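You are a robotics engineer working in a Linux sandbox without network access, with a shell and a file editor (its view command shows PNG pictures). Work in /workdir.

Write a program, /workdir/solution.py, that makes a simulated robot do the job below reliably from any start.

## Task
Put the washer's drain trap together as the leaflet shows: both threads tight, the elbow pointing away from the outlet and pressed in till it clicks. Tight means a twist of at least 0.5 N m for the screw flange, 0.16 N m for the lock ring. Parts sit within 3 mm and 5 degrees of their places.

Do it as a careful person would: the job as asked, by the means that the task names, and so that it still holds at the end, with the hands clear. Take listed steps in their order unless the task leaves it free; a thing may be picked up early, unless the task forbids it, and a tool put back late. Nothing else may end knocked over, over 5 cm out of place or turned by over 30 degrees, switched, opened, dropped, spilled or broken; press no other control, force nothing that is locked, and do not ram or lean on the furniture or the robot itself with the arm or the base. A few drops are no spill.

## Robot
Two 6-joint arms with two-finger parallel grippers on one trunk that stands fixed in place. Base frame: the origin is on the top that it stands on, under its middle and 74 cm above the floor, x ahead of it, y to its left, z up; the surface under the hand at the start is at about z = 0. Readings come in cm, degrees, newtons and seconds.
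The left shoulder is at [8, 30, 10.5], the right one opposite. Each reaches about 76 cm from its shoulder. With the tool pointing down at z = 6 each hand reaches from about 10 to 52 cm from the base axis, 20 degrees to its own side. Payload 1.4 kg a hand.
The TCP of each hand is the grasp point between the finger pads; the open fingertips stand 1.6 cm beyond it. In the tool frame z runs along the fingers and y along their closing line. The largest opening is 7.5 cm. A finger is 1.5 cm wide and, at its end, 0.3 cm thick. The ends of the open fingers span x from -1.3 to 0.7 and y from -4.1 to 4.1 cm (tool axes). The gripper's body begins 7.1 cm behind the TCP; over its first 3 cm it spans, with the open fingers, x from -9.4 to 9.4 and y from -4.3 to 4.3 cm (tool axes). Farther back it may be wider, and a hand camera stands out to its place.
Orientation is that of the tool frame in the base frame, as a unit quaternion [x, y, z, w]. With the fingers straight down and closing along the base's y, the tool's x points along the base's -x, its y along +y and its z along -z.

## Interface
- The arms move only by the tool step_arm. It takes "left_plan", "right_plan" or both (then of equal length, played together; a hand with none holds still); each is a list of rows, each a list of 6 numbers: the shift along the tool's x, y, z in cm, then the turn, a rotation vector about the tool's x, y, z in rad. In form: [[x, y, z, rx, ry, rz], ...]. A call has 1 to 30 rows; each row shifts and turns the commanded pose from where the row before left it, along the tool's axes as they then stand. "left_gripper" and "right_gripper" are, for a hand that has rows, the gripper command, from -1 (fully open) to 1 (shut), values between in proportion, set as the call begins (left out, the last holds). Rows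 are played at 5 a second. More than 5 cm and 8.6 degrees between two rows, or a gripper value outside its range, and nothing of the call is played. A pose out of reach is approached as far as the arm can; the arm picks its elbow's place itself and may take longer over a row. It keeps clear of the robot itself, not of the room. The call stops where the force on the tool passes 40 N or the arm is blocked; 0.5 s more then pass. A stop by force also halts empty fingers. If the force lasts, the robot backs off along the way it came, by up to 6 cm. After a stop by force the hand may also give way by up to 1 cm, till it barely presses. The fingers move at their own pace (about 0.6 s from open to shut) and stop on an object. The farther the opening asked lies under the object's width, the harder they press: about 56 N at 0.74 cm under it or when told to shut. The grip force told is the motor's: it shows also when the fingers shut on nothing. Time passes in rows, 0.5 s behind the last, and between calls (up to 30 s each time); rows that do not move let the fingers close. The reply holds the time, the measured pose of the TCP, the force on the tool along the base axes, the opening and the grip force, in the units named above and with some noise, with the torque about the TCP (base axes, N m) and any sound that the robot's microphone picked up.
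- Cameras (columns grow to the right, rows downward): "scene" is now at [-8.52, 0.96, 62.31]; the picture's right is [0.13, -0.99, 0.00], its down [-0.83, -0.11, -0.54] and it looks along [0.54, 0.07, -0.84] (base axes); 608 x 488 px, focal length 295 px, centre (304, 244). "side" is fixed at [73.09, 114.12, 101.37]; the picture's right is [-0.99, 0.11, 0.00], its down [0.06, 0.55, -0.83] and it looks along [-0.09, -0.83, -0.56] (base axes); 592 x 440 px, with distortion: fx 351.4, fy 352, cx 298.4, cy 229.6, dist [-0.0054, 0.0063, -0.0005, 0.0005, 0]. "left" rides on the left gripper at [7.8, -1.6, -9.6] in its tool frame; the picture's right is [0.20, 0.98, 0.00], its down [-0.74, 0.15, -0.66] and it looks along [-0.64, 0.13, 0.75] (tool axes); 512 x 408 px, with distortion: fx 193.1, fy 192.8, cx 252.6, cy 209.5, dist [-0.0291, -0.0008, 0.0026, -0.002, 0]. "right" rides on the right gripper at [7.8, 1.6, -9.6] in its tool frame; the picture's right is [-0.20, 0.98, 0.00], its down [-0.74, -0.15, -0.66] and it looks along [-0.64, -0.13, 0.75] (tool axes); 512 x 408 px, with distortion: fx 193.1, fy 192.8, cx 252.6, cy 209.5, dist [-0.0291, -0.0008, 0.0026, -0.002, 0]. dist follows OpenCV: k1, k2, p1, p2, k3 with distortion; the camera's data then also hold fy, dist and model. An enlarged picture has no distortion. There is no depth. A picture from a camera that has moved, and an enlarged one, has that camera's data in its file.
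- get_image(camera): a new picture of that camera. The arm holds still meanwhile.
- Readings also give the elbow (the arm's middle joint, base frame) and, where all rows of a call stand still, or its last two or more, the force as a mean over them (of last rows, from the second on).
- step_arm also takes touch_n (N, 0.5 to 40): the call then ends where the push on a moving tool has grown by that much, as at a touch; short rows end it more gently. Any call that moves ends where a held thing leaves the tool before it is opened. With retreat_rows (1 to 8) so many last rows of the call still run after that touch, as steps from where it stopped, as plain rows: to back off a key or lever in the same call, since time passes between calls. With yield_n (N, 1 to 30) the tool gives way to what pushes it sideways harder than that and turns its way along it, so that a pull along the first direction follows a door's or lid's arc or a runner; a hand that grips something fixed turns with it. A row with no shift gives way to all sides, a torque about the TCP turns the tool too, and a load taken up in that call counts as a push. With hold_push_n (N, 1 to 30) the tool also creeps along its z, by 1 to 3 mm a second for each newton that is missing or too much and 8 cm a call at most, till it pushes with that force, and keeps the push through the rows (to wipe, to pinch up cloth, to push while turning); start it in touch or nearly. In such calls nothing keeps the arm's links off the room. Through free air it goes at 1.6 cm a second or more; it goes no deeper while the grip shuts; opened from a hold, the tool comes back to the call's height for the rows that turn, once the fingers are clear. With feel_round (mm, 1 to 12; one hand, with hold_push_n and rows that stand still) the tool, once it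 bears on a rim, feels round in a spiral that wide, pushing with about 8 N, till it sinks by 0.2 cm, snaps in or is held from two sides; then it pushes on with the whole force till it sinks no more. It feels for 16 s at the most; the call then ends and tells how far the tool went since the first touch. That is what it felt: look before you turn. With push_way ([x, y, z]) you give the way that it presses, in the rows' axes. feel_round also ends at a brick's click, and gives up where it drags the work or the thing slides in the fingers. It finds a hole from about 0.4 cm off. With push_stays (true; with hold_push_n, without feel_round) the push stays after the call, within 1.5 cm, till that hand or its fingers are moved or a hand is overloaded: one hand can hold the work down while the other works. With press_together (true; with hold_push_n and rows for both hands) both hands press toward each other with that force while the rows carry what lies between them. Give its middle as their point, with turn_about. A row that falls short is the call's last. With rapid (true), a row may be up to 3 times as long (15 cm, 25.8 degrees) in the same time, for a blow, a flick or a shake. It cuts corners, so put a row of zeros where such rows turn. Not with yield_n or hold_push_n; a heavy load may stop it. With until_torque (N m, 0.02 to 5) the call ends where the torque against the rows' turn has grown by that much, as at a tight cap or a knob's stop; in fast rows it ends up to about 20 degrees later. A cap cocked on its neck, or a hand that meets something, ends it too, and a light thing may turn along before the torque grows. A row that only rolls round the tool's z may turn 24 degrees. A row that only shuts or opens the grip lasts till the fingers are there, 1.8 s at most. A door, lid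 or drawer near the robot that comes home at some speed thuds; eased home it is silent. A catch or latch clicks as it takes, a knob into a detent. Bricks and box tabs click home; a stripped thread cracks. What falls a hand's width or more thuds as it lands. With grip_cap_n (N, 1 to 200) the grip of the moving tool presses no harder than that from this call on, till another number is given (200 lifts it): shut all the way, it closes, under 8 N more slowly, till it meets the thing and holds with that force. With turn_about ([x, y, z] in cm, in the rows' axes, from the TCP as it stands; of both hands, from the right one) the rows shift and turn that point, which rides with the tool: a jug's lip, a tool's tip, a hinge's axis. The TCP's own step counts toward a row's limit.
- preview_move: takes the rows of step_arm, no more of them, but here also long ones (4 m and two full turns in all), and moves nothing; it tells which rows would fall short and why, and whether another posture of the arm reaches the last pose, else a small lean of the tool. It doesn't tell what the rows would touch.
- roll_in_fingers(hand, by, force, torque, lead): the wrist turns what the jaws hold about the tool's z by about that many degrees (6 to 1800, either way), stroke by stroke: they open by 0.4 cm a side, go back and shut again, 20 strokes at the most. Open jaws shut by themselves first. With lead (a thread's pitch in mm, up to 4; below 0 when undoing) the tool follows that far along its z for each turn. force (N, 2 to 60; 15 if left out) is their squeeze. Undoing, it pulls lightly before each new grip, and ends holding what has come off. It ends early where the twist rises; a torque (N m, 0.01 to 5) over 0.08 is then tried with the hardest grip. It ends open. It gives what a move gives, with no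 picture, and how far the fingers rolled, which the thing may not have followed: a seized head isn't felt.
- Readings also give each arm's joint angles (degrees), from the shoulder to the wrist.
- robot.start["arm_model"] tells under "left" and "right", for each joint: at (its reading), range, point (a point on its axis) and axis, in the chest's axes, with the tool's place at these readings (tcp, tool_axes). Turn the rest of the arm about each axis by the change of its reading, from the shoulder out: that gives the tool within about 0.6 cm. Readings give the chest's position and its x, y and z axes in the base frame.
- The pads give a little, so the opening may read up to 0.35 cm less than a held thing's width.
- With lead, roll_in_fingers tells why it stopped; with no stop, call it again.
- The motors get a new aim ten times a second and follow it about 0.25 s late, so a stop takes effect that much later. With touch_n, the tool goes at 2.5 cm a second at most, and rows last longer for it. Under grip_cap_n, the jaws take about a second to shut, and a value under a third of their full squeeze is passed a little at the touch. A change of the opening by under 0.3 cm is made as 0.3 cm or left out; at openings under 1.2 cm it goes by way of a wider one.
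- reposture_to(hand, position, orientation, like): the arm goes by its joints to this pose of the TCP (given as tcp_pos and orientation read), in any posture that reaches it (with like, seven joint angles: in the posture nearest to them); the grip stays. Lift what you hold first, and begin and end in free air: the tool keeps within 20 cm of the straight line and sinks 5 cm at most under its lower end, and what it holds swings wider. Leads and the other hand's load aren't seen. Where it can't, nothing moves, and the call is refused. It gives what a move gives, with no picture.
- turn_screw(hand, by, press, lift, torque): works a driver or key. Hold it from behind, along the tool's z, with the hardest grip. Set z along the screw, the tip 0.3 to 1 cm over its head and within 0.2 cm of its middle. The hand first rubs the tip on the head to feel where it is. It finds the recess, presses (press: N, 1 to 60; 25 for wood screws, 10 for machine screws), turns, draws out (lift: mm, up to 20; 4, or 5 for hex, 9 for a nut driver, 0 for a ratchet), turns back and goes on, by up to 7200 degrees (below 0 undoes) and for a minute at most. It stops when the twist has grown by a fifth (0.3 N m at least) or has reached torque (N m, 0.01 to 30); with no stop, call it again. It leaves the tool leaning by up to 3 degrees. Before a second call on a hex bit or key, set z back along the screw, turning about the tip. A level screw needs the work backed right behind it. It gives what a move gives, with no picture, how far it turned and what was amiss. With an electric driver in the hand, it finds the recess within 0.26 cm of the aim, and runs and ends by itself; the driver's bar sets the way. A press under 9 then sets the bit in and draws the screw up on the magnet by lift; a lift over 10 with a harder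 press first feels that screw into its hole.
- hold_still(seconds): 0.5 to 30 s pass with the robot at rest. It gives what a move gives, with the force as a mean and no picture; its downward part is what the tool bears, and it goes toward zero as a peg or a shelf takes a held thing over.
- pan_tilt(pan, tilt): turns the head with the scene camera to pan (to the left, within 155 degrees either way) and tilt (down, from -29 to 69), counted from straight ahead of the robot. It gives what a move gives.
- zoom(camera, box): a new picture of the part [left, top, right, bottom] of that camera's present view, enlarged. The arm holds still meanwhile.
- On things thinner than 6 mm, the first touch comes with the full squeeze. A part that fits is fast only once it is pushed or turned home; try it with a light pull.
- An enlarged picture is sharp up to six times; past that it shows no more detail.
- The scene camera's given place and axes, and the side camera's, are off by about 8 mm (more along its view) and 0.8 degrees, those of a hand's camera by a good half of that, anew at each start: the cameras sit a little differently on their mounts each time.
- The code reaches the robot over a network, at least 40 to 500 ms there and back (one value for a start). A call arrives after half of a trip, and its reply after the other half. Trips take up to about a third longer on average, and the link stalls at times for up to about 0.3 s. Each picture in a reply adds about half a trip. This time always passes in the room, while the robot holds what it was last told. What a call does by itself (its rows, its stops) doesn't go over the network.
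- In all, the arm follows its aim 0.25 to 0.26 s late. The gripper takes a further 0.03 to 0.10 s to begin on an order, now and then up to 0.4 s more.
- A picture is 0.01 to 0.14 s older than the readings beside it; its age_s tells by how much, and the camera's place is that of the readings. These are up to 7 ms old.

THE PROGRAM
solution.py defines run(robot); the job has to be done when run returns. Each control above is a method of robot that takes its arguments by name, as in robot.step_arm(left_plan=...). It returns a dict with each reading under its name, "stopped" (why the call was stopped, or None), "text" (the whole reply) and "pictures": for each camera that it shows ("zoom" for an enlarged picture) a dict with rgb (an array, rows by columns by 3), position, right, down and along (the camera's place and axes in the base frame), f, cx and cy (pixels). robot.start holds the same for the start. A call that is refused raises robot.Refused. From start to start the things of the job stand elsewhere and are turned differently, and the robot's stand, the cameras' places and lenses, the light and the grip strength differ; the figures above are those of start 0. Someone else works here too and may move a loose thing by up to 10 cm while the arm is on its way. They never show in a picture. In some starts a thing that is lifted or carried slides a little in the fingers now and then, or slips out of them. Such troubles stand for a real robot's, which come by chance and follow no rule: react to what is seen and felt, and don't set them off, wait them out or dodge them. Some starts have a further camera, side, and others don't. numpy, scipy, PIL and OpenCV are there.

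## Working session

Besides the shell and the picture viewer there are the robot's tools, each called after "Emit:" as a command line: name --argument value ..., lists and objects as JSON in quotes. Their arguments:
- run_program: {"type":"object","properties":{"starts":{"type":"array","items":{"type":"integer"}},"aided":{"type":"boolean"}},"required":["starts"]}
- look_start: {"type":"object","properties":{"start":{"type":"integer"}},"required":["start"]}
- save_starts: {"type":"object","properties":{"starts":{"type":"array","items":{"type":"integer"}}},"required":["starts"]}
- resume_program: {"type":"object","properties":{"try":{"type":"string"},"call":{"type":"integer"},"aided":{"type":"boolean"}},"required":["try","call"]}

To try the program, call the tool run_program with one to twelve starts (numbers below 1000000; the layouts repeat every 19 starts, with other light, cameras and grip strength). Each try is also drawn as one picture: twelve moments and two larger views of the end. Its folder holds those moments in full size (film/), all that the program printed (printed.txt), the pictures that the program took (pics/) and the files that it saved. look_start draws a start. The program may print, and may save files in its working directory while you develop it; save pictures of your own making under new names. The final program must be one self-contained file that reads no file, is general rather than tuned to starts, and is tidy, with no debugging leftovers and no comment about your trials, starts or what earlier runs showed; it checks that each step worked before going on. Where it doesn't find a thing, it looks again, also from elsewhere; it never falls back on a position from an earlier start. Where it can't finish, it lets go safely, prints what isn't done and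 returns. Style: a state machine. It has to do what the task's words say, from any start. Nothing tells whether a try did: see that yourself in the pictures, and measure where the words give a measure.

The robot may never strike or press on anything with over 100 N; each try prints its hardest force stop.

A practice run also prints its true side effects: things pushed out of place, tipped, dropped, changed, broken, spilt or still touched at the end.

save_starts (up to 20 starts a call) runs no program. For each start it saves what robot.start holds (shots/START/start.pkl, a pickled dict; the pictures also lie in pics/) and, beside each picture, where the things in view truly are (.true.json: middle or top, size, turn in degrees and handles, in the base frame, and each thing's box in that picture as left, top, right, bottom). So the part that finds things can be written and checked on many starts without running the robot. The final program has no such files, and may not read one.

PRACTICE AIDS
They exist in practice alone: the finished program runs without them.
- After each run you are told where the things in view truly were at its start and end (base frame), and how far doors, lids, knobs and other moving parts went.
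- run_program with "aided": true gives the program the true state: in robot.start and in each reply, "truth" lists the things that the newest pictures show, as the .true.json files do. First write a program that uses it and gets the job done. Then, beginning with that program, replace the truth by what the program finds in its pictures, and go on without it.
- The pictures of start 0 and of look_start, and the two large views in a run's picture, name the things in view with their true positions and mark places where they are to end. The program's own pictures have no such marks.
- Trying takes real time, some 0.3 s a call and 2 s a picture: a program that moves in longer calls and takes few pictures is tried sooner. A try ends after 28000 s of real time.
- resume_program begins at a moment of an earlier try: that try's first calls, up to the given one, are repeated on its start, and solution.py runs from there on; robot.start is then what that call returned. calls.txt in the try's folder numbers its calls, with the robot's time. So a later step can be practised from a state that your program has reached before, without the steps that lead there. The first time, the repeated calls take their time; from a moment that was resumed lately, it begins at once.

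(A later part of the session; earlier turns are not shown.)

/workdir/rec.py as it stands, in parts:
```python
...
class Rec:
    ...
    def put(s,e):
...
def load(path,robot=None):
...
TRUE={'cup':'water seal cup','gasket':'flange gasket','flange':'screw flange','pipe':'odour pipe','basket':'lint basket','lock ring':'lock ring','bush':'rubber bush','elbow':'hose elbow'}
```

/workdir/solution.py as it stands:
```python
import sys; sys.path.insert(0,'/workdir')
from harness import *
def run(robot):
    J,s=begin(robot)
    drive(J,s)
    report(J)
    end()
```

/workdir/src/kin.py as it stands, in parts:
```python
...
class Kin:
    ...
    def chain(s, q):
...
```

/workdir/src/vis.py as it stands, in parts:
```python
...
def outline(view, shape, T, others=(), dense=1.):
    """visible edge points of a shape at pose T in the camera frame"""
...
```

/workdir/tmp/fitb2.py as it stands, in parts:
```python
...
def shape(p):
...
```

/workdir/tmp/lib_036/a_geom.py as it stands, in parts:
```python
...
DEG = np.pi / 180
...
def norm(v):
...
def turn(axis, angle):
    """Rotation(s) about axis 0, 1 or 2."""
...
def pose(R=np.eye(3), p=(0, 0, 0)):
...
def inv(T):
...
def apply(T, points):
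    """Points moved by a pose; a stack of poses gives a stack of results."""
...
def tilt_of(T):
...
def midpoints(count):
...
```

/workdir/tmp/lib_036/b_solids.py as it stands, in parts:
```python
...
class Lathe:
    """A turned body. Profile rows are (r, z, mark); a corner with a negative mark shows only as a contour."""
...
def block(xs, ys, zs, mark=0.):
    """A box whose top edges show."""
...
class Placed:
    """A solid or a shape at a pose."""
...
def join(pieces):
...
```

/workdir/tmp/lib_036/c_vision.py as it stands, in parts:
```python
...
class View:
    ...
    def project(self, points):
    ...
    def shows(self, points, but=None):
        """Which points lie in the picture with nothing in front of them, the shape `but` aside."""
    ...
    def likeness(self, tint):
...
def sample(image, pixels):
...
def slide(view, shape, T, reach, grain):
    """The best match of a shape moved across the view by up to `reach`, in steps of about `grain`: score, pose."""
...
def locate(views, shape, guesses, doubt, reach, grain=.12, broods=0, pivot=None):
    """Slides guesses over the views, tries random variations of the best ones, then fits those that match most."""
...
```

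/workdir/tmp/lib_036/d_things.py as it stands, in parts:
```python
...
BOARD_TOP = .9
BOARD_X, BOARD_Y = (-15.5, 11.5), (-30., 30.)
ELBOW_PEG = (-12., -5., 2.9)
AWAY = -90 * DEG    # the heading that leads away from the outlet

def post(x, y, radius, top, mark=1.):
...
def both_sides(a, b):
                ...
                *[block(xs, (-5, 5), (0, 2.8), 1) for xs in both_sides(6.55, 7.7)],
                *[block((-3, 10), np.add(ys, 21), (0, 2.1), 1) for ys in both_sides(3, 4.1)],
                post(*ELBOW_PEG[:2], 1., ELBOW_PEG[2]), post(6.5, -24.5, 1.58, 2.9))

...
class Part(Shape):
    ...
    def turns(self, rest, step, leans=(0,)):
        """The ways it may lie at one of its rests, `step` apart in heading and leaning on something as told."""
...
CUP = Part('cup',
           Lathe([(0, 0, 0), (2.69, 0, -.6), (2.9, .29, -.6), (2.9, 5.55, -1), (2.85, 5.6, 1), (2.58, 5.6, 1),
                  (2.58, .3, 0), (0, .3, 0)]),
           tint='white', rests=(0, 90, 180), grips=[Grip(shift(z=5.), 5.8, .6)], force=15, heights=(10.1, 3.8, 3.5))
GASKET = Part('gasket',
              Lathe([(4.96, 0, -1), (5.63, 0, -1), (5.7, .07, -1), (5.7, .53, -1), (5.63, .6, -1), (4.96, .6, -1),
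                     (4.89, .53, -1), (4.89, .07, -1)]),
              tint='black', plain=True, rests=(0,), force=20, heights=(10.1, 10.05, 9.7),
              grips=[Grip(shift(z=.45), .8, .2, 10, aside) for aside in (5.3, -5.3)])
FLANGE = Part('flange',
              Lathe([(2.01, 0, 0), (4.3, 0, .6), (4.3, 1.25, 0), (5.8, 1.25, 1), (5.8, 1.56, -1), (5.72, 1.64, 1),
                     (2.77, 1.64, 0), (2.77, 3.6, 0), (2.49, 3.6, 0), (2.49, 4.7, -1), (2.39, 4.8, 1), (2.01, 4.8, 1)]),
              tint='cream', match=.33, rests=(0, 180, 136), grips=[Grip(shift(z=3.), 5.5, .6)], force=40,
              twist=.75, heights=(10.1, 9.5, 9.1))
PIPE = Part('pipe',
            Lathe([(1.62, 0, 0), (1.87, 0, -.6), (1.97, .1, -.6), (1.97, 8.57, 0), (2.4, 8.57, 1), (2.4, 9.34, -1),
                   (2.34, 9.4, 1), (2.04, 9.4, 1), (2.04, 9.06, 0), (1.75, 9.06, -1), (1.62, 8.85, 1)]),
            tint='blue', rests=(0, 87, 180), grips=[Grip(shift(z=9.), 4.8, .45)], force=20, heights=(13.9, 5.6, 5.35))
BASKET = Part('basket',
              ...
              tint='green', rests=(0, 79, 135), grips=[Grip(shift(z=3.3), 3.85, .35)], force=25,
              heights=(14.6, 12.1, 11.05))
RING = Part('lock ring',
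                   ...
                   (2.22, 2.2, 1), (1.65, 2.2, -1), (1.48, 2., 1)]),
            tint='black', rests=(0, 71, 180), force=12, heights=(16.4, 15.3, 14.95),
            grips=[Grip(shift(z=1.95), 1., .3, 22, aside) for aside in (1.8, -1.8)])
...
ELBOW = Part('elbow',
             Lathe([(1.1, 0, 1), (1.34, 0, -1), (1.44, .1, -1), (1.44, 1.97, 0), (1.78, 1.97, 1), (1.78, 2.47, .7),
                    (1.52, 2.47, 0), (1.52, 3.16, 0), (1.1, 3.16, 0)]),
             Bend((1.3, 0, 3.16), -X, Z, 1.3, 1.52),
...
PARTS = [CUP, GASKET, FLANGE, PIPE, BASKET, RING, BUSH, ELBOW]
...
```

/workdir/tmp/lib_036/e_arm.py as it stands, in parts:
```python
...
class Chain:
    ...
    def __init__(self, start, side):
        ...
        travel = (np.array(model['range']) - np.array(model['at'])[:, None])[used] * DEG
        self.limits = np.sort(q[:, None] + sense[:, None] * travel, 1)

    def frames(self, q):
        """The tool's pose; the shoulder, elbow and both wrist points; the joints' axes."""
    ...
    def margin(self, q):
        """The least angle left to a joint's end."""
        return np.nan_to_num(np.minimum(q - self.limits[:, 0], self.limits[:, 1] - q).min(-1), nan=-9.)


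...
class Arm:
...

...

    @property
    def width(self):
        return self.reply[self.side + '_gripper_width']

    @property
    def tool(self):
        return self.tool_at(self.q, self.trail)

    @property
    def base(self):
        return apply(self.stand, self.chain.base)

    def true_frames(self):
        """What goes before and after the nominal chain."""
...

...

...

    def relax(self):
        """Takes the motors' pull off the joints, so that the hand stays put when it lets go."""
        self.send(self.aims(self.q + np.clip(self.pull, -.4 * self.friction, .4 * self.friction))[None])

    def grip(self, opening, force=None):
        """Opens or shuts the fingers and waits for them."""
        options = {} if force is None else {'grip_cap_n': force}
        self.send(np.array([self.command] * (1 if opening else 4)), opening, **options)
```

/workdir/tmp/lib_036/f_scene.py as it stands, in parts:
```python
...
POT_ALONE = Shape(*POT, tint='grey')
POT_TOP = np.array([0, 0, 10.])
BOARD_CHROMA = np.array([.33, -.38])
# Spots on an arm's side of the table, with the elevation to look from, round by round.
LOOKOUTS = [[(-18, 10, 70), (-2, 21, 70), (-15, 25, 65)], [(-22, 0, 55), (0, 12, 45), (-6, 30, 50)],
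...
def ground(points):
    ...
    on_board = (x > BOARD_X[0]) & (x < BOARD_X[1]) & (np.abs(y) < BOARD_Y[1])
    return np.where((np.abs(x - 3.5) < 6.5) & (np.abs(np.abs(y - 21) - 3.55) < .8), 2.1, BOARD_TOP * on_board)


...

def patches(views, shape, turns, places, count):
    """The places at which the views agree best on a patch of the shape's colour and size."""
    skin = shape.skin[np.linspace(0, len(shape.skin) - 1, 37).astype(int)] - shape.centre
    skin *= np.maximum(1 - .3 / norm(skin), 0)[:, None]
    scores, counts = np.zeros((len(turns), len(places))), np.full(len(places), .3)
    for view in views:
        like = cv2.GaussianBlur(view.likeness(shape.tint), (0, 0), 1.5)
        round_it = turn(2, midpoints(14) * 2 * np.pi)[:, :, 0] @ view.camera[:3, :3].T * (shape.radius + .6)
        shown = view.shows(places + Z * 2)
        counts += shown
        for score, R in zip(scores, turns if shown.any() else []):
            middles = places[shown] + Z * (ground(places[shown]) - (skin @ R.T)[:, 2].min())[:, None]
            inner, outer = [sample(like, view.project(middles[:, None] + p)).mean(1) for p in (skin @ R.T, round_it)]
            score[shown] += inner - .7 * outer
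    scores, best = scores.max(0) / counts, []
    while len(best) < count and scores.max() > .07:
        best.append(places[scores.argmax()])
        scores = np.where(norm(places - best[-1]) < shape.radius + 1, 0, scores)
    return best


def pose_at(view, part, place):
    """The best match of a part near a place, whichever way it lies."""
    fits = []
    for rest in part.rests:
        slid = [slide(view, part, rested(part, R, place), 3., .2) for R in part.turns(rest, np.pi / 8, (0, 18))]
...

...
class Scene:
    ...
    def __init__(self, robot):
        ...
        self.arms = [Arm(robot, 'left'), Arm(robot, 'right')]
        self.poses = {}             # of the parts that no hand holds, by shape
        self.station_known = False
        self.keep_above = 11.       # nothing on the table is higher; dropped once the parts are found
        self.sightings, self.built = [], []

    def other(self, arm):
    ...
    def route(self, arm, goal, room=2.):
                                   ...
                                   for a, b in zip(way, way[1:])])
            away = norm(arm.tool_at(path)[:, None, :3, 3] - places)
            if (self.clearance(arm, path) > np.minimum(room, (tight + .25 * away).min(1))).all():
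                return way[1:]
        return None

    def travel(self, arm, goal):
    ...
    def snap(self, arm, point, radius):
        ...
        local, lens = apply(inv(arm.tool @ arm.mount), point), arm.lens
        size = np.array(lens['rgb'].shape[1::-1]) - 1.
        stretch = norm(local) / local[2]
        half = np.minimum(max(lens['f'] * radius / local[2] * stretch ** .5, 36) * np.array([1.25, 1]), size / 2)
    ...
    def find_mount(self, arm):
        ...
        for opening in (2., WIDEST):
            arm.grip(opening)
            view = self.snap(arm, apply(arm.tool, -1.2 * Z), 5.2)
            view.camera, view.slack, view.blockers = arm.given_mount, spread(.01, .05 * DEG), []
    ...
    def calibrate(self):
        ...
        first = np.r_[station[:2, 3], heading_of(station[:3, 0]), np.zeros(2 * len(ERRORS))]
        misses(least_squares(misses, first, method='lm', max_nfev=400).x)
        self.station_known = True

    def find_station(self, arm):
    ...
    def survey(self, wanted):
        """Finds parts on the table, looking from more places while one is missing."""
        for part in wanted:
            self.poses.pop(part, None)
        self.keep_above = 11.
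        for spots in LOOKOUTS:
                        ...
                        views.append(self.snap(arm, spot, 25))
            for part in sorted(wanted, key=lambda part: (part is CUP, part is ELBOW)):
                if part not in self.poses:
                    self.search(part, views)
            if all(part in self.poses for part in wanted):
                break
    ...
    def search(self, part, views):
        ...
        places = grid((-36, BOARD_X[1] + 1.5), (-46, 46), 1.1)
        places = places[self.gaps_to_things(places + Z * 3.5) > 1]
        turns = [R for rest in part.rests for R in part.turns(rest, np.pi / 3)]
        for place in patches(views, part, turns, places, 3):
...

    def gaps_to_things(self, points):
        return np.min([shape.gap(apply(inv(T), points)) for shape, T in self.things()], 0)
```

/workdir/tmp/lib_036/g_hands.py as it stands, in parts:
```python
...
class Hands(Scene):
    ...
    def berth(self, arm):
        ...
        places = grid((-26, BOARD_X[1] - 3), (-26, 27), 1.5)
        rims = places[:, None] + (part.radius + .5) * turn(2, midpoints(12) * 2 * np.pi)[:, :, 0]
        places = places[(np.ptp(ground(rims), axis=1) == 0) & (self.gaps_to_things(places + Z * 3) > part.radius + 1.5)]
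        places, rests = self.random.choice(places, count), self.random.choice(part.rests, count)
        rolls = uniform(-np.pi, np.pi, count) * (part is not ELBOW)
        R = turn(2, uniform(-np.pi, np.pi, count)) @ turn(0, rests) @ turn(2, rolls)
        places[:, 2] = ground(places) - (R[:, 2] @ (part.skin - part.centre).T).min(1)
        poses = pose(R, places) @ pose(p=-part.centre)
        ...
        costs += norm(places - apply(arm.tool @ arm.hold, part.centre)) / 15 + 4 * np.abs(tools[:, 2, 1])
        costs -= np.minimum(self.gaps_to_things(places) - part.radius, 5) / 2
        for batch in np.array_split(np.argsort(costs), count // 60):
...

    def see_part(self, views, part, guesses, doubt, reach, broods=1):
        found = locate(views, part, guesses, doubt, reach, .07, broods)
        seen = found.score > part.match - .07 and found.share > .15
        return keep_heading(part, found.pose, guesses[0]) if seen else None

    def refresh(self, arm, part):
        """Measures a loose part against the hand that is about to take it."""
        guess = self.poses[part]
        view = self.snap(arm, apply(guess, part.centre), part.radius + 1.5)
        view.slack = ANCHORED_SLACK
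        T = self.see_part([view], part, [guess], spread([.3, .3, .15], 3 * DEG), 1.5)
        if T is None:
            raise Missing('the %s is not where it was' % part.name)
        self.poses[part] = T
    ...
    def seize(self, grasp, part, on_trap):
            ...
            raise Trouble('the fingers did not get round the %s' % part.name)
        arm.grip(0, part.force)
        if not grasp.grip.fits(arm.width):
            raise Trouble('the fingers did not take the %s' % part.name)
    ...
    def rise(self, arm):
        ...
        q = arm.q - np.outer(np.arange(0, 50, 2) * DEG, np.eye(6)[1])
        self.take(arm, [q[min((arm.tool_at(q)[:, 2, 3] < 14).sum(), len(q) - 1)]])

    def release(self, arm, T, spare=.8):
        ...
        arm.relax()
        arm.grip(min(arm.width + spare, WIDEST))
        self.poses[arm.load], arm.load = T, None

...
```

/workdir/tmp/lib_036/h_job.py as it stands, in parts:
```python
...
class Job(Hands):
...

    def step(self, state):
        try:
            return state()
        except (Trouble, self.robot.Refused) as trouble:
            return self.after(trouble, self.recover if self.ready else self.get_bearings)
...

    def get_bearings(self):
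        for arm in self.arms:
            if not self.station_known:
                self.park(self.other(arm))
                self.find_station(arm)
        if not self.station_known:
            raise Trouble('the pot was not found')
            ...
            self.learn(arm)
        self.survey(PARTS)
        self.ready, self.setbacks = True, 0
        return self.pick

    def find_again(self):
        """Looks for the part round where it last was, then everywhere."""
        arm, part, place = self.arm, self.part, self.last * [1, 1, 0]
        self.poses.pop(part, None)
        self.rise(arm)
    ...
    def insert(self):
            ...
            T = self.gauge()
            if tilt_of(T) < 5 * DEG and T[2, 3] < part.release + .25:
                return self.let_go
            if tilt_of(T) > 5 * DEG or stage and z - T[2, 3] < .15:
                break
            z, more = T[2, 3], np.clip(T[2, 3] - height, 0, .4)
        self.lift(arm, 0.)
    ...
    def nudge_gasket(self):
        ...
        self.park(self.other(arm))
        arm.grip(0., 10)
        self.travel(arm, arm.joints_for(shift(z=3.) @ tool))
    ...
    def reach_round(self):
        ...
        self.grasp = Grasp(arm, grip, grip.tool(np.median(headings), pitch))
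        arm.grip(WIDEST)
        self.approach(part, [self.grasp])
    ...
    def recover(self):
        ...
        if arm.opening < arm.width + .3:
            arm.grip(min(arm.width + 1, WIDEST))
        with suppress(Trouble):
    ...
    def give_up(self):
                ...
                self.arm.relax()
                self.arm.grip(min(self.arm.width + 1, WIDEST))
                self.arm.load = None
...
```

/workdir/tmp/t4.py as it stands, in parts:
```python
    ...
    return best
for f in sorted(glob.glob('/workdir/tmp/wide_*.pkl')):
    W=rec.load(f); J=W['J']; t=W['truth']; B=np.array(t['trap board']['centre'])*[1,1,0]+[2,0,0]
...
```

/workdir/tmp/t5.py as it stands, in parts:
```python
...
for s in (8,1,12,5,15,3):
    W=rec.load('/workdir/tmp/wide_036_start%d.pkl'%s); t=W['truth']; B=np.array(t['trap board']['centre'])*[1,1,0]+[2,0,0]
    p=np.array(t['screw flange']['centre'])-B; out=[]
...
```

View /workdir/tmp/m.png

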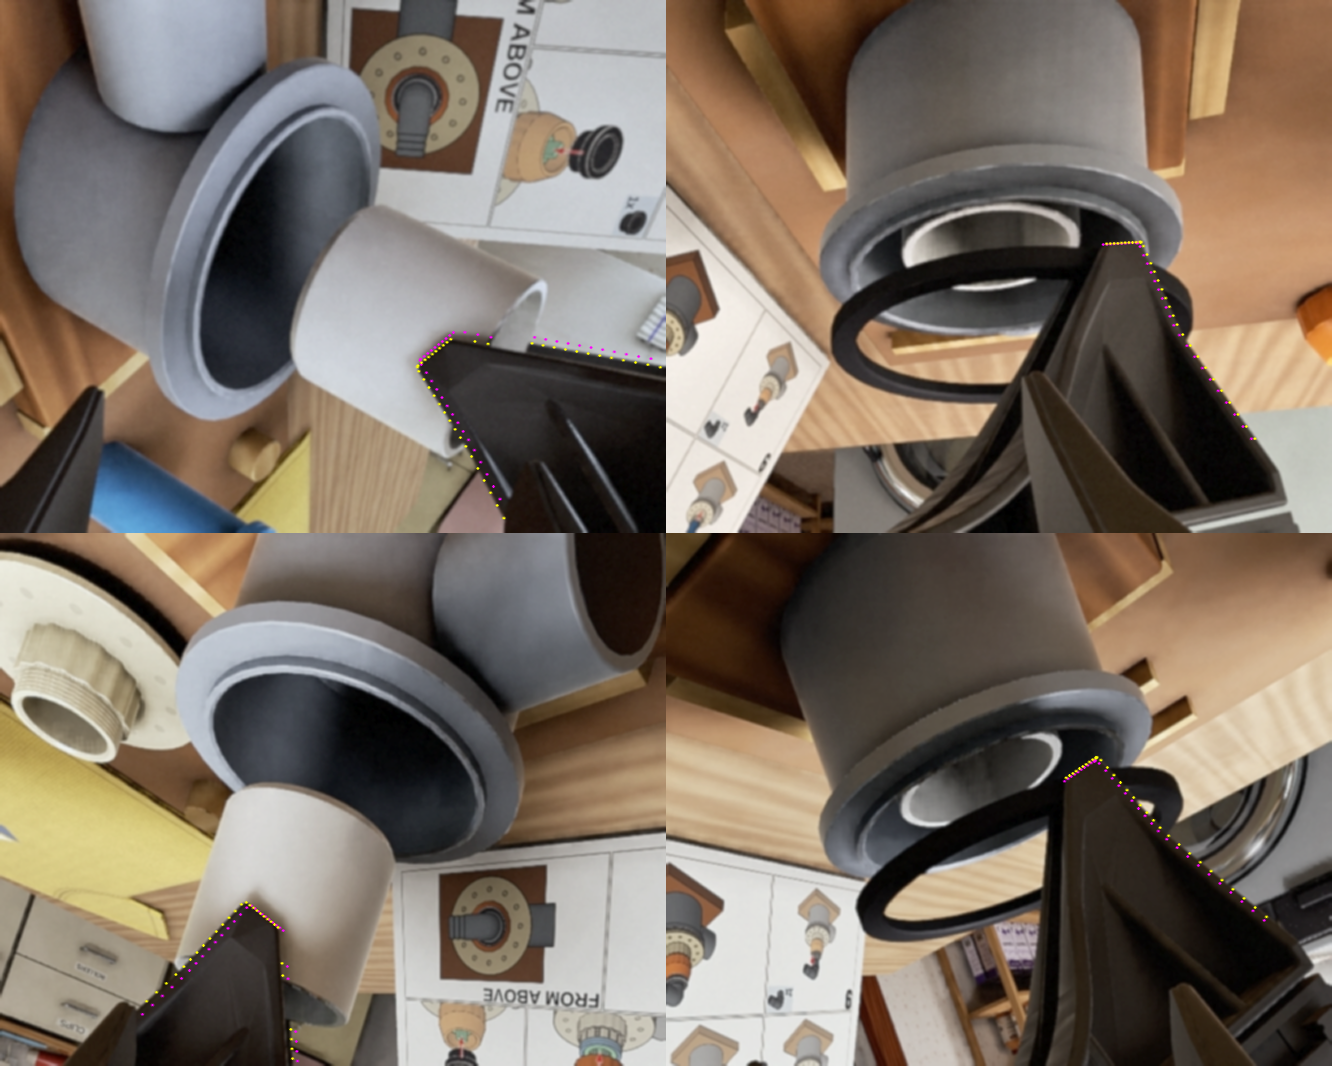

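```bash
cd /workdir
python - <<'E'
import re
def sub(f,a,b,n=1):
    s=open(f).read(); assert s.count(a)>=1,(f,a); open(f,'w').write(s.replace(a,b) if n==0 else s.replace(a,b,n))
f='lib/e_arm.py'
sub(f,"""        self.limits = np.sort(q[:, None] + sense[:, None] * travel, 1)
""","""        self.limits = np.sort(q[:, None] + sense[:, None] * travel, 1)
        self.limits[:2] = np.clip(self.limits[:2], [[-130 * DEG], [-55 * DEG]], 130 * DEG)  # keeps it over the table
""")
sub(f,'''        """The least angle left to a joint's end."""
        return np.nan_to_num(np.minimum(q - self.limits[:, 0], self.limits[:, 1] - q).min(-1), nan=-9.)''',
'''        """The least angle left to a joint's end, or to where the wrist would pass over the arm's own base."""
        ahead = (np.sin(np.cumsum(q[..., 1:4], -1)) @ self.lengths + self.shoulder - 4) / 20
        return np.nan_to_num(np.minimum(np.minimum(q - self.limits[:, 0], self.limits[:, 1] - q).min(-1), ahead), nan=-9)''')
sub(f,'''    def relax(self):
        """Takes the motors' pull off the joints, so that the hand stays put when it lets go."""
        self.send(self.aims(self.q + np.clip(self.pull, -.4 * self.friction, .4 * self.friction))[None])

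    def grip(self, opening, force=None):
        """Opens or shuts the fingers and waits for them."""
        options = {} if force is None else {'grip_cap_n': force}
        self.send(np.array([self.command] * (1 if opening else 4)), opening, **options)''',
'''    @property
    def at_ease(self):
        """The command that takes the motors' pull off the joints, so that the hand stays put."""
        return self.aims(self.q + np.clip(self.pull, -.4 * self.friction, .4 * self.friction))

    def relax(self):
        self.send(self.at_ease[None])

    def open(self, opening):
        self.send(self.command[None], min(opening, WIDEST))

    def shut(self, force):
        self.send(np.array([self.at_ease] * 4), 0., grip_cap_n=force)''')

f='lib/f_scene.py'
s=open(f).read()
a=s.index('def patches('); b=s.index('def pose_at(')
s=s[:a]+'''def patches(views, shape, turns, places, count):
    """The places at which the views agree best on a patch of the shape's colour, size and outline."""
    skin = shape.skin[np.linspace(0, len(shape.skin) - 1, 37).astype(int)] - shape.centre
    skin *= np.maximum(1 - .3 * (not shape.plain) / norm(skin), 0)[:, None]
    bodies = [places[:, None] + skin @ R.T for R in turns]
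    bodies = [body + Z * (ground(body) - body[..., 2]).max(1)[:, None, None] for body in bodies]
    shown, scores = np.array([view.shows(places + Z * 2) for view in views]), np.zeros((len(turns), len(places)))
    for view, inside in zip(views, shown):
        like = cv2.GaussianBlur(view.likeness(shape.tint), (0, 0), 1.5)
        round_it = turn(2, midpoints(14) * 2 * np.pi)[:, :, 0] @ view.camera[:3, :3].T * (shape.radius + .6)
        for score, body in zip(scores, bodies if inside.any() else []):
            inner, outer = [sample(like, view.project(points)).mean(1)
                            for points in (body[inside], body[inside].mean(1)[:, None] + round_it)]
            score[inside] += inner - .7 * outer
    colour, best = scores.max(0) / (shown.sum(0) + .3), []
    while len(best) < 12 and colour.max() > .03:
        k = colour.argmax()
        poses = [rested(shape, turns[j], places[k]) for j in np.argsort(-scores[:, k])[:2]]
        edges = max(sum(max(slide(view, shape, T, 1.5, .25)[0], 0) for view in compress(views, shown[:, k])) for T in poses)
        best.append((edges / (shown[:, k].sum() + .3) + .7 * colour[k], k))
        colour = np.where(norm(places - places[k]) < min(shape.radius + 1, 4), 0, colour)
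    return [places[k] for _, k in sorted(best, reverse=True)[:count]]


'''+s[b:]
open(f,'w').write(s)
sub(f,'''        self.poses = {}             # of the parts that no hand holds, by shape
        self.station_known = False
        self.keep_above = 11.       # nothing on the table is higher; dropped once the parts are found
        self.sightings, self.built = [], []
''','''        self.poses, self.built = {}, []     # of the parts that no hand holds, by shape; the parts that are in place
        self.keep_above = TALLEST           # dropped once the parts are found
        self.sightings = []                 # of the station

    @property
    def station_known(self):
        return bool(self.sightings)
''')
sub(f,"""        misses(least_squares(misses, first, method='lm', max_nfev=400).x)
        self.station_known = True
""","""        misses(least_squares(misses, first, method='lm', max_nfev=400).x)
""")
sub(f,"POT_TOP = np.array([0, 0, 10.])\n","POT_TOP = np.array([0, 0, 10.])\nTALLEST = 11.       # no loose thing on the table is higher\n")
sub(f,"        self.keep_above = 11.\n","        self.keep_above = TALLEST\n")
sub(f,"""            away = norm(arm.tool_at(path)[:, None, :3, 3] - places)
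            if (self.clearance(arm, path) > np.minimum(room, (tight + .25 * away).min(1))).all():
                return way[1:]""","""            away = norm(arm.tool_at(path)[:, None, :3, 3] - places)
            if arm.chain.margin(path).min() < min(arm.chain.margin(ends).min() - 1 * DEG, 0):
                continue
            if (self.clearance(arm, path) > np.minimum(room, (tight + .25 * away).min(1))).all():
                return way[1:]""")
sub(f,"""        size = np.array(lens['rgb'].shape[1::-1]) - 1.
""","""        if local[2] < 2:
            raise Trouble('the %s camera looks elsewhere' % arm.side)
        size = np.array(lens['rgb'].shape[1::-1]) - 1.
""")
sub(f,"            arm.grip(opening)\n","            arm.open(opening)\n")
sub(f,"""            for part in sorted(wanted, key=lambda part: (part is CUP, part is ELBOW)):
                if part not in self.poses:""","""            for part in sorted(wanted, key=lambda part: (part is CUP, part is ELBOW, part is FLANGE)):
                if views and part not in self.poses:""")
sub(f,"""        places = places[self.gaps_to_things(places + Z * 3.5) > 1]
""","""        ahead = apply(inv(self.arms[0].stand), places)[:, 0] > -2
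        places = places[ahead & (self.gaps_to_things(places + Z * 3.5) > 1)]
""")
sub(f,"""    def gaps_to_things(self, points):
        return np.min([shape.gap(apply(inv(T), points)) for shape, T in self.things()], 0)""",
"""    def gaps_to_things(self, points):
        gaps = [shape.gap(apply(inv(T), points.reshape(-1, 3))) for shape, T in self.things()]
        return np.min(gaps, 0).reshape(points.shape[:-1])""")

f='lib/d_things.py'
sub(f,"heights=(10.1, 10.05, 9.7)","heights=(10.55, 10.5, 9.7)")
sub(f,"""Lathe([(1.62, 0, 0), (1.87, 0, -.6), (1.97, .1, -.6), (1.97, 8.57, 0), (2.4, 8.57, 1), (2.4, 9.34, -1),
                   (2.34, 9.4, 1), (2.04, 9.4, 1), (2.04, 9.06, 0), (1.75, 9.06, -1), (1.62, 8.85, 1)]),""",
"""Lathe([(1.62, 0, 0), (1.86, 0, -.6), (1.95, .1, -.6), (1.95, 8.57, 0), (2.38, 8.57, .7), (2.38, 9.34, -1),
                   (2.32, 9.4, .7), (2.04, 9.4, .6), (2.04, 9.06, 0), (1.75, 9.06, -.4), (1.62, 8.85, .4)]),""")
sub(f,"heights=(13.9, 5.6, 5.35)","heights=(13.9, 6.4, 5.35)")
sub(f,"heights=(14.6, 12.1, 11.05)","heights=(14.6, 12.6, 11.05)")
sub(f,"heights=(16.4, 15.3, 14.95)","heights=(16.4, 15.55, 14.95)")

f='lib/g_hands.py'
sub(f,"""        rims = places[:, None] + (part.radius + .5) * turn(2, midpoints(12) * 2 * np.pi)[:, :, 0]
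        places = places[(np.ptp(ground(rims), axis=1) == 0) & (self.gaps_to_things(places + Z * 3) > part.radius + 1.5)]
""","""        spokes = np.arange(1, 4)[:, None, None] / 3 * turn(2, midpoints(16) * 2 * np.pi)[:, :, 0]
        discs = places[:, None] + (part.radius + .3) * spokes.reshape(-1, 3)
        clear = self.gaps_to_things(discs + Z * (ground(discs)[..., None] + 1.1)).min(1) > 1
        places = places[clear & (np.ptp(ground(discs), axis=1) == 0)]
        if not len(places):
            raise Trouble('no room to set the %s down' % part.name)
""")
sub(f,"costs -= np.minimum(self.gaps_to_things(places) - part.radius, 5) / 2","costs -= self.gaps_to_things(places * [1, 1, 0] + 8 * Z).clip(0, 7)")
sub(f,"""    def see_part(self, views, part, guesses, doubt, reach, broods=1):
        found = locate(views, part, guesses, doubt, reach, .07, broods)
        seen = found.score > part.match - .07 and found.share > .15
        return keep_heading(part, found.pose, guesses[0]) if seen else None
""",'''    def see_part(self, views, part, guesses, doubt, reach, broods=1):
        """The pose of a part near the guesses, or None. Less will do for one that the fingers are felt to hold."""
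        found = locate(views, part, guesses, doubt, reach, .07, broods)
        if found.score < part.match + .05:
            wider = locate(views, part, guesses, 8 * doubt, reach + .7, .07, broods + 3)
            found = wider if wider.score > found.score + .04 and wider.evidence > found.evidence else found
        held = any(arm.load is part and arm.width > .3 for arm in self.arms)
        seen = found.score > (.2 if held else .8 * part.match) and found.share > .15
        return keep_heading(part, found.pose, guesses[0]) if seen else None
''')
sub(f,"        arm.grip(0, part.force)\n","        arm.shut(part.force)\n")
sub(f,"""        self.take(arm, [q[min((arm.tool_at(q)[:, 2, 3] < 14).sum(), len(q) - 1)]])""",
"""        useful = (arm.tool_at(q)[:-1, 2, 3] < TALLEST + 3) & (arm.chain.margin(q[1:]) > min(arm.chain.margin(arm.q), .05) - .01)
        self.take(arm, q[1:][useful][-1:])""")
sub(f,"        arm.grip(min(arm.width + spare, WIDEST))\n","        arm.open(arm.width + spare)\n")
sub(f,"""        if T is None:
            raise Missing('the %s is not in the fingers' % part.name)""","""        if T is None or arm.width < .3:
            raise Missing('the %s is not in the fingers' % part.name)""")

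f='lib/h_job.py'
sub(f,"arm.grip(0., 10)","arm.shut(10)")
sub(f,"arm.grip(0, part.force)","arm.shut(part.force)")
sub(f,"arm.grip(WIDEST)","arm.open(WIDEST)",0)
sub(f,"self.arm.grip(min(self.arm.width + 1, WIDEST))","self.arm.open(self.arm.width + 1)")
sub(f,"arm.grip(min(arm.width + 1, WIDEST))","arm.open(arm.width + 1)")
sub(f,"self.keep_above = 11.","self.keep_above = TALLEST")
sub(f,"""    def get_bearings(self):
        for arm in self.arms:
""","""    def get_bearings(self):
        self.sightings = []
        for arm in self.arms:
            arm.stand, arm.errors = np.eye(4), np.zeros(len(ERRORS))
        for arm in self.arms:
""")
sub(f,"""        self.survey(PARTS)
        self.ready, self.setbacks = True, 0
        return self.pick
""","""        self.ready, self.setbacks = True, 0
        return self.take_stock

    def take_stock(self):
        self.survey(self.missing)
        return self.pick
""")
sub(f,"""    def step(self, state):
        try:
            return state()
        except (Trouble, self.robot.Refused) as trouble:""","""    @property
    def missing(self):
        return [part for part in PARTS if part not in self.poses]

    def step(self, state):
        try:
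            return state()
        except (Trouble, self.robot.Refused, np.linalg.LinAlgError) as trouble:""")
sub(f,"""        if part not in self.poses:
            self.survey([part])
""","""        if self.missing:
            self.survey(self.missing)
""")
sub(f,"""        if T is None:
            raise Missing('the %s is not seen in the fingers' % part.name)""","""        if T is None or arm.width < .3:
            raise Missing('the %s is not seen in the fingers' % part.name)""")
sub(f,"""            if tilt_of(T) < 5 * DEG and T[2, 3] < part.release + .25:
                return self.let_go
            if tilt_of(T) > 5 * DEG or stage and z - T[2, 3] < .15:
                break
""","""            stuck = stage and z - T[2, 3] < .15
            if tilt_of(T) < 5 * DEG and T[2, 3] < part.release + (.5 if stuck and not part.twist else .25):
                return self.let_go
            if tilt_of(T) > 5 * DEG or stuck:
                break
""")
sub('lib/f_scene.py',"""        for part in wanted:
            self.poses.pop(part, None)
        self.keep_above""","""        self.keep_above""")
E
head -20 lib/a_geom.py; grep -n "\.grip(" lib/*.py
```

```text
import re
from contextlib import suppress
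from dataclasses import dataclass
from itertools import product

import cv2
import numpy as np
from numpy.lib.stride_tricks import sliding_window_view
from scipy.optimize import least_squares
from scipy.spatial import ConvexHull
from scipy.spatial.transform import Rotation

# Lengths are in cm, angles in rad, poses are 4 x 4 matrices.
DEG = np.pi / 180
X, Y, Z = np.eye(3)


# ---------------------------------------------------------------------------------------------------------- geometry

def norm(v):
```

```bash
cd /workdir; sed -i 's/from itertools import product/from itertools import compress, product/' lib/a_geom.py
cat > build.py <<'E'
"concatenates lib/ into one file"
import glob,re,sys
HEAD='''"""Puts a washer's drain trap together with two soft arms.

The hands' cameras find the pot, calibrate the arms against it and find the parts by fitting edge models. A state
machine then takes each part in the leaflet's order, lines it up by sight, builds it in and checks how it sits.
"""
'''
parts=[re.sub(r'^from [a-h]_\w+ import \*\n+','',open(f).read()).strip('\n') for f in sorted(glob.glob('/workdir/lib/[a-h]_*.py'))]
text=HEAD+'\n\n\n'.join(parts)+'\n'
open(sys.argv[1] if len(sys.argv)>1 else '/workdir/tmp/final.py','w').write(text)
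print(text.count('\n'),'lines; too long:',[i+1 for i,l in enumerate(text.split('\n')) if len(l)>120])
E
python build.py; cp solution.py dev_solution.py
cat > tmp/t7.py <<'E'
from cs import *
import time,glob
class R:
    class Refused(Exception): pass
for ck in ('036_start1/ck_0378_pipe_set_down','036_start3/ck_0243_gasket_set_down','036_start15/ck_0285_gasket_set_down','036_start8/ck_0456_pipe_set_down'):
    J=rec.load('/workdir/runs/%s.pkl'%ck,R)[1]; t=time.time()
    try: T=J.berth(J.arm); print(ck,T[:3,3],tilt_of(T)/DEG,time.time()-t)
    except Trouble as e: print(ck,e)
for f in sorted(glob.glob('/workdir/tmp/wide_*.pkl')):
    W=rec.load(f); J=W['J']; t=W['truth']; B=np.array(t['trap board']['centre'])*[1,1,0]+[2,0,0]; out=[]
    for part in PARTS:
        true=(np.array(t[rec.TRUE[part.name]]['centre'])-B)*[1,1,0]
        places = grid((-36, BOARD_X[1] + 1.5), (-46, 46), 1.1)
        places = places[(apply(inv(J.arms[0].stand), places)[:, 0] > -2)&(J.gaps_to_things(places + Z * 3.5) > 1)]
        turns = [R for rest in part.rests for R in part.turns(rest, np.pi / 3)]
        out.append(next((i for i,p in enumerate(patches(W['views'],part,turns,places,10)) if norm(p-true)<3),-1))
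    print(f[-11:],out)
E
cd tmp; python t7.py
```

```text
2041 lines; too long: [605, 739, 848, 909, 1016, 1172, 1196, 1557]
036_start1/ck_0378_pipe_set_down [ -0.5 -17.    0.9] 0.0 0.16366147994995117
036_start3/ck_0243_gasket_set_down no room to set the gasket down
036_start15/ck_0285_gasket_set_down no place to set the gasket down
036_start8/ck_0456_pipe_set_down [ -2.  -17.    0.9] 0.0 0.14352035522460938
_start1.pkl [0, 0, 0, 0, 0, 0, 0, 0]
start12.pkl [0, 0, 0, 0, 0, 0, 0, 0]
start15.pkl [0, 0, 0, 0, 0, 0, 0, 0]
_start3.pkl [0, 0, 0, 0, 0, 0, 0, 1]
_start5.pkl [0, 0, 0, 0, 0, 0, 0, 0]
_start8.pkl [0, 0, -1, 0, 0, 0, 0, 0]
```

```bash
cd /workdir; python - <<'E'
def sub(f,a,b,n=1):
    s=open(f).read(); assert s.count(a)>=1,(f,a); open(f,'w').write(s.replace(a,b) if n==0 else s.replace(a,b,n))
f='lib/g_hands.py'
sub(f,"""        places = places[clear & (np.ptp(ground(discs), axis=1) == 0)]
""","""        places[:, 2] = ground(discs).max(1)
        places = places[clear & (np.ptp(ground(discs), axis=1) == 0) | (part is GASKET) & (norm(places - RAILS) < 1)]
""")
sub(f,"places[:, 2] = ground(places) - (R[:, 2] @ (part.skin - part.centre).T).min(1)","places[:, 2] -= (R[:, 2] @ (part.skin - part.centre).T).min(1)")
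f='lib/d_things.py'
sub(f,"ELBOW_PEG = (-12., -5., 2.9)\n","RAILS = np.array([3.5, 21., 2.1])   # the middle of the top of the gasket's two rails\n")
sub(f,"*[block((-3, 10), np.add(ys, 21), (0, 2.1), 1) for ys in both_sides(3, 4.1)],\n                post(*ELBOW_PEG[:2], 1., ELBOW_PEG[2]),","*[Placed(block((-6.5, 6.5), ys, (-RAILS[2], 0), 1), pose(p=RAILS)) for ys in both_sides(3, 4.1)],\n                post(-12, -5, 1., 2.9),")
f='lib/f_scene.py'
sub(f,"""    return np.where((np.abs(x - 3.5) < 6.5) & (np.abs(np.abs(y - 21) - 3.55) < .8), 2.1, BOARD_TOP * on_board)""",
"""    on_rail = (np.abs(x - RAILS[0]) < 6.5) & (np.abs(np.abs(y - RAILS[1]) - 3.55) < .8)
    return np.where(on_rail, RAILS[2], BOARD_TOP * on_board)""")
E
grep -n ELBOW_PEG lib/*.py; cd tmp; python t7.py | head -4
```

```text
036_start1/ck_0378_pipe_set_down [ -0.5 -17.    0.9] 0.0 0.16513872146606445
036_start3/ck_0243_gasket_set_down [ 4.  20.5  2.1] 0.0 0.13866949081420898
036_start15/ck_0285_gasket_set_down [ 4.  20.5  2.1] 0.0 0.45726442337036133
036_start8/ck_0456_pipe_set_down [ -2.  -17.    0.9] 0.0 0.12866449356079102
```

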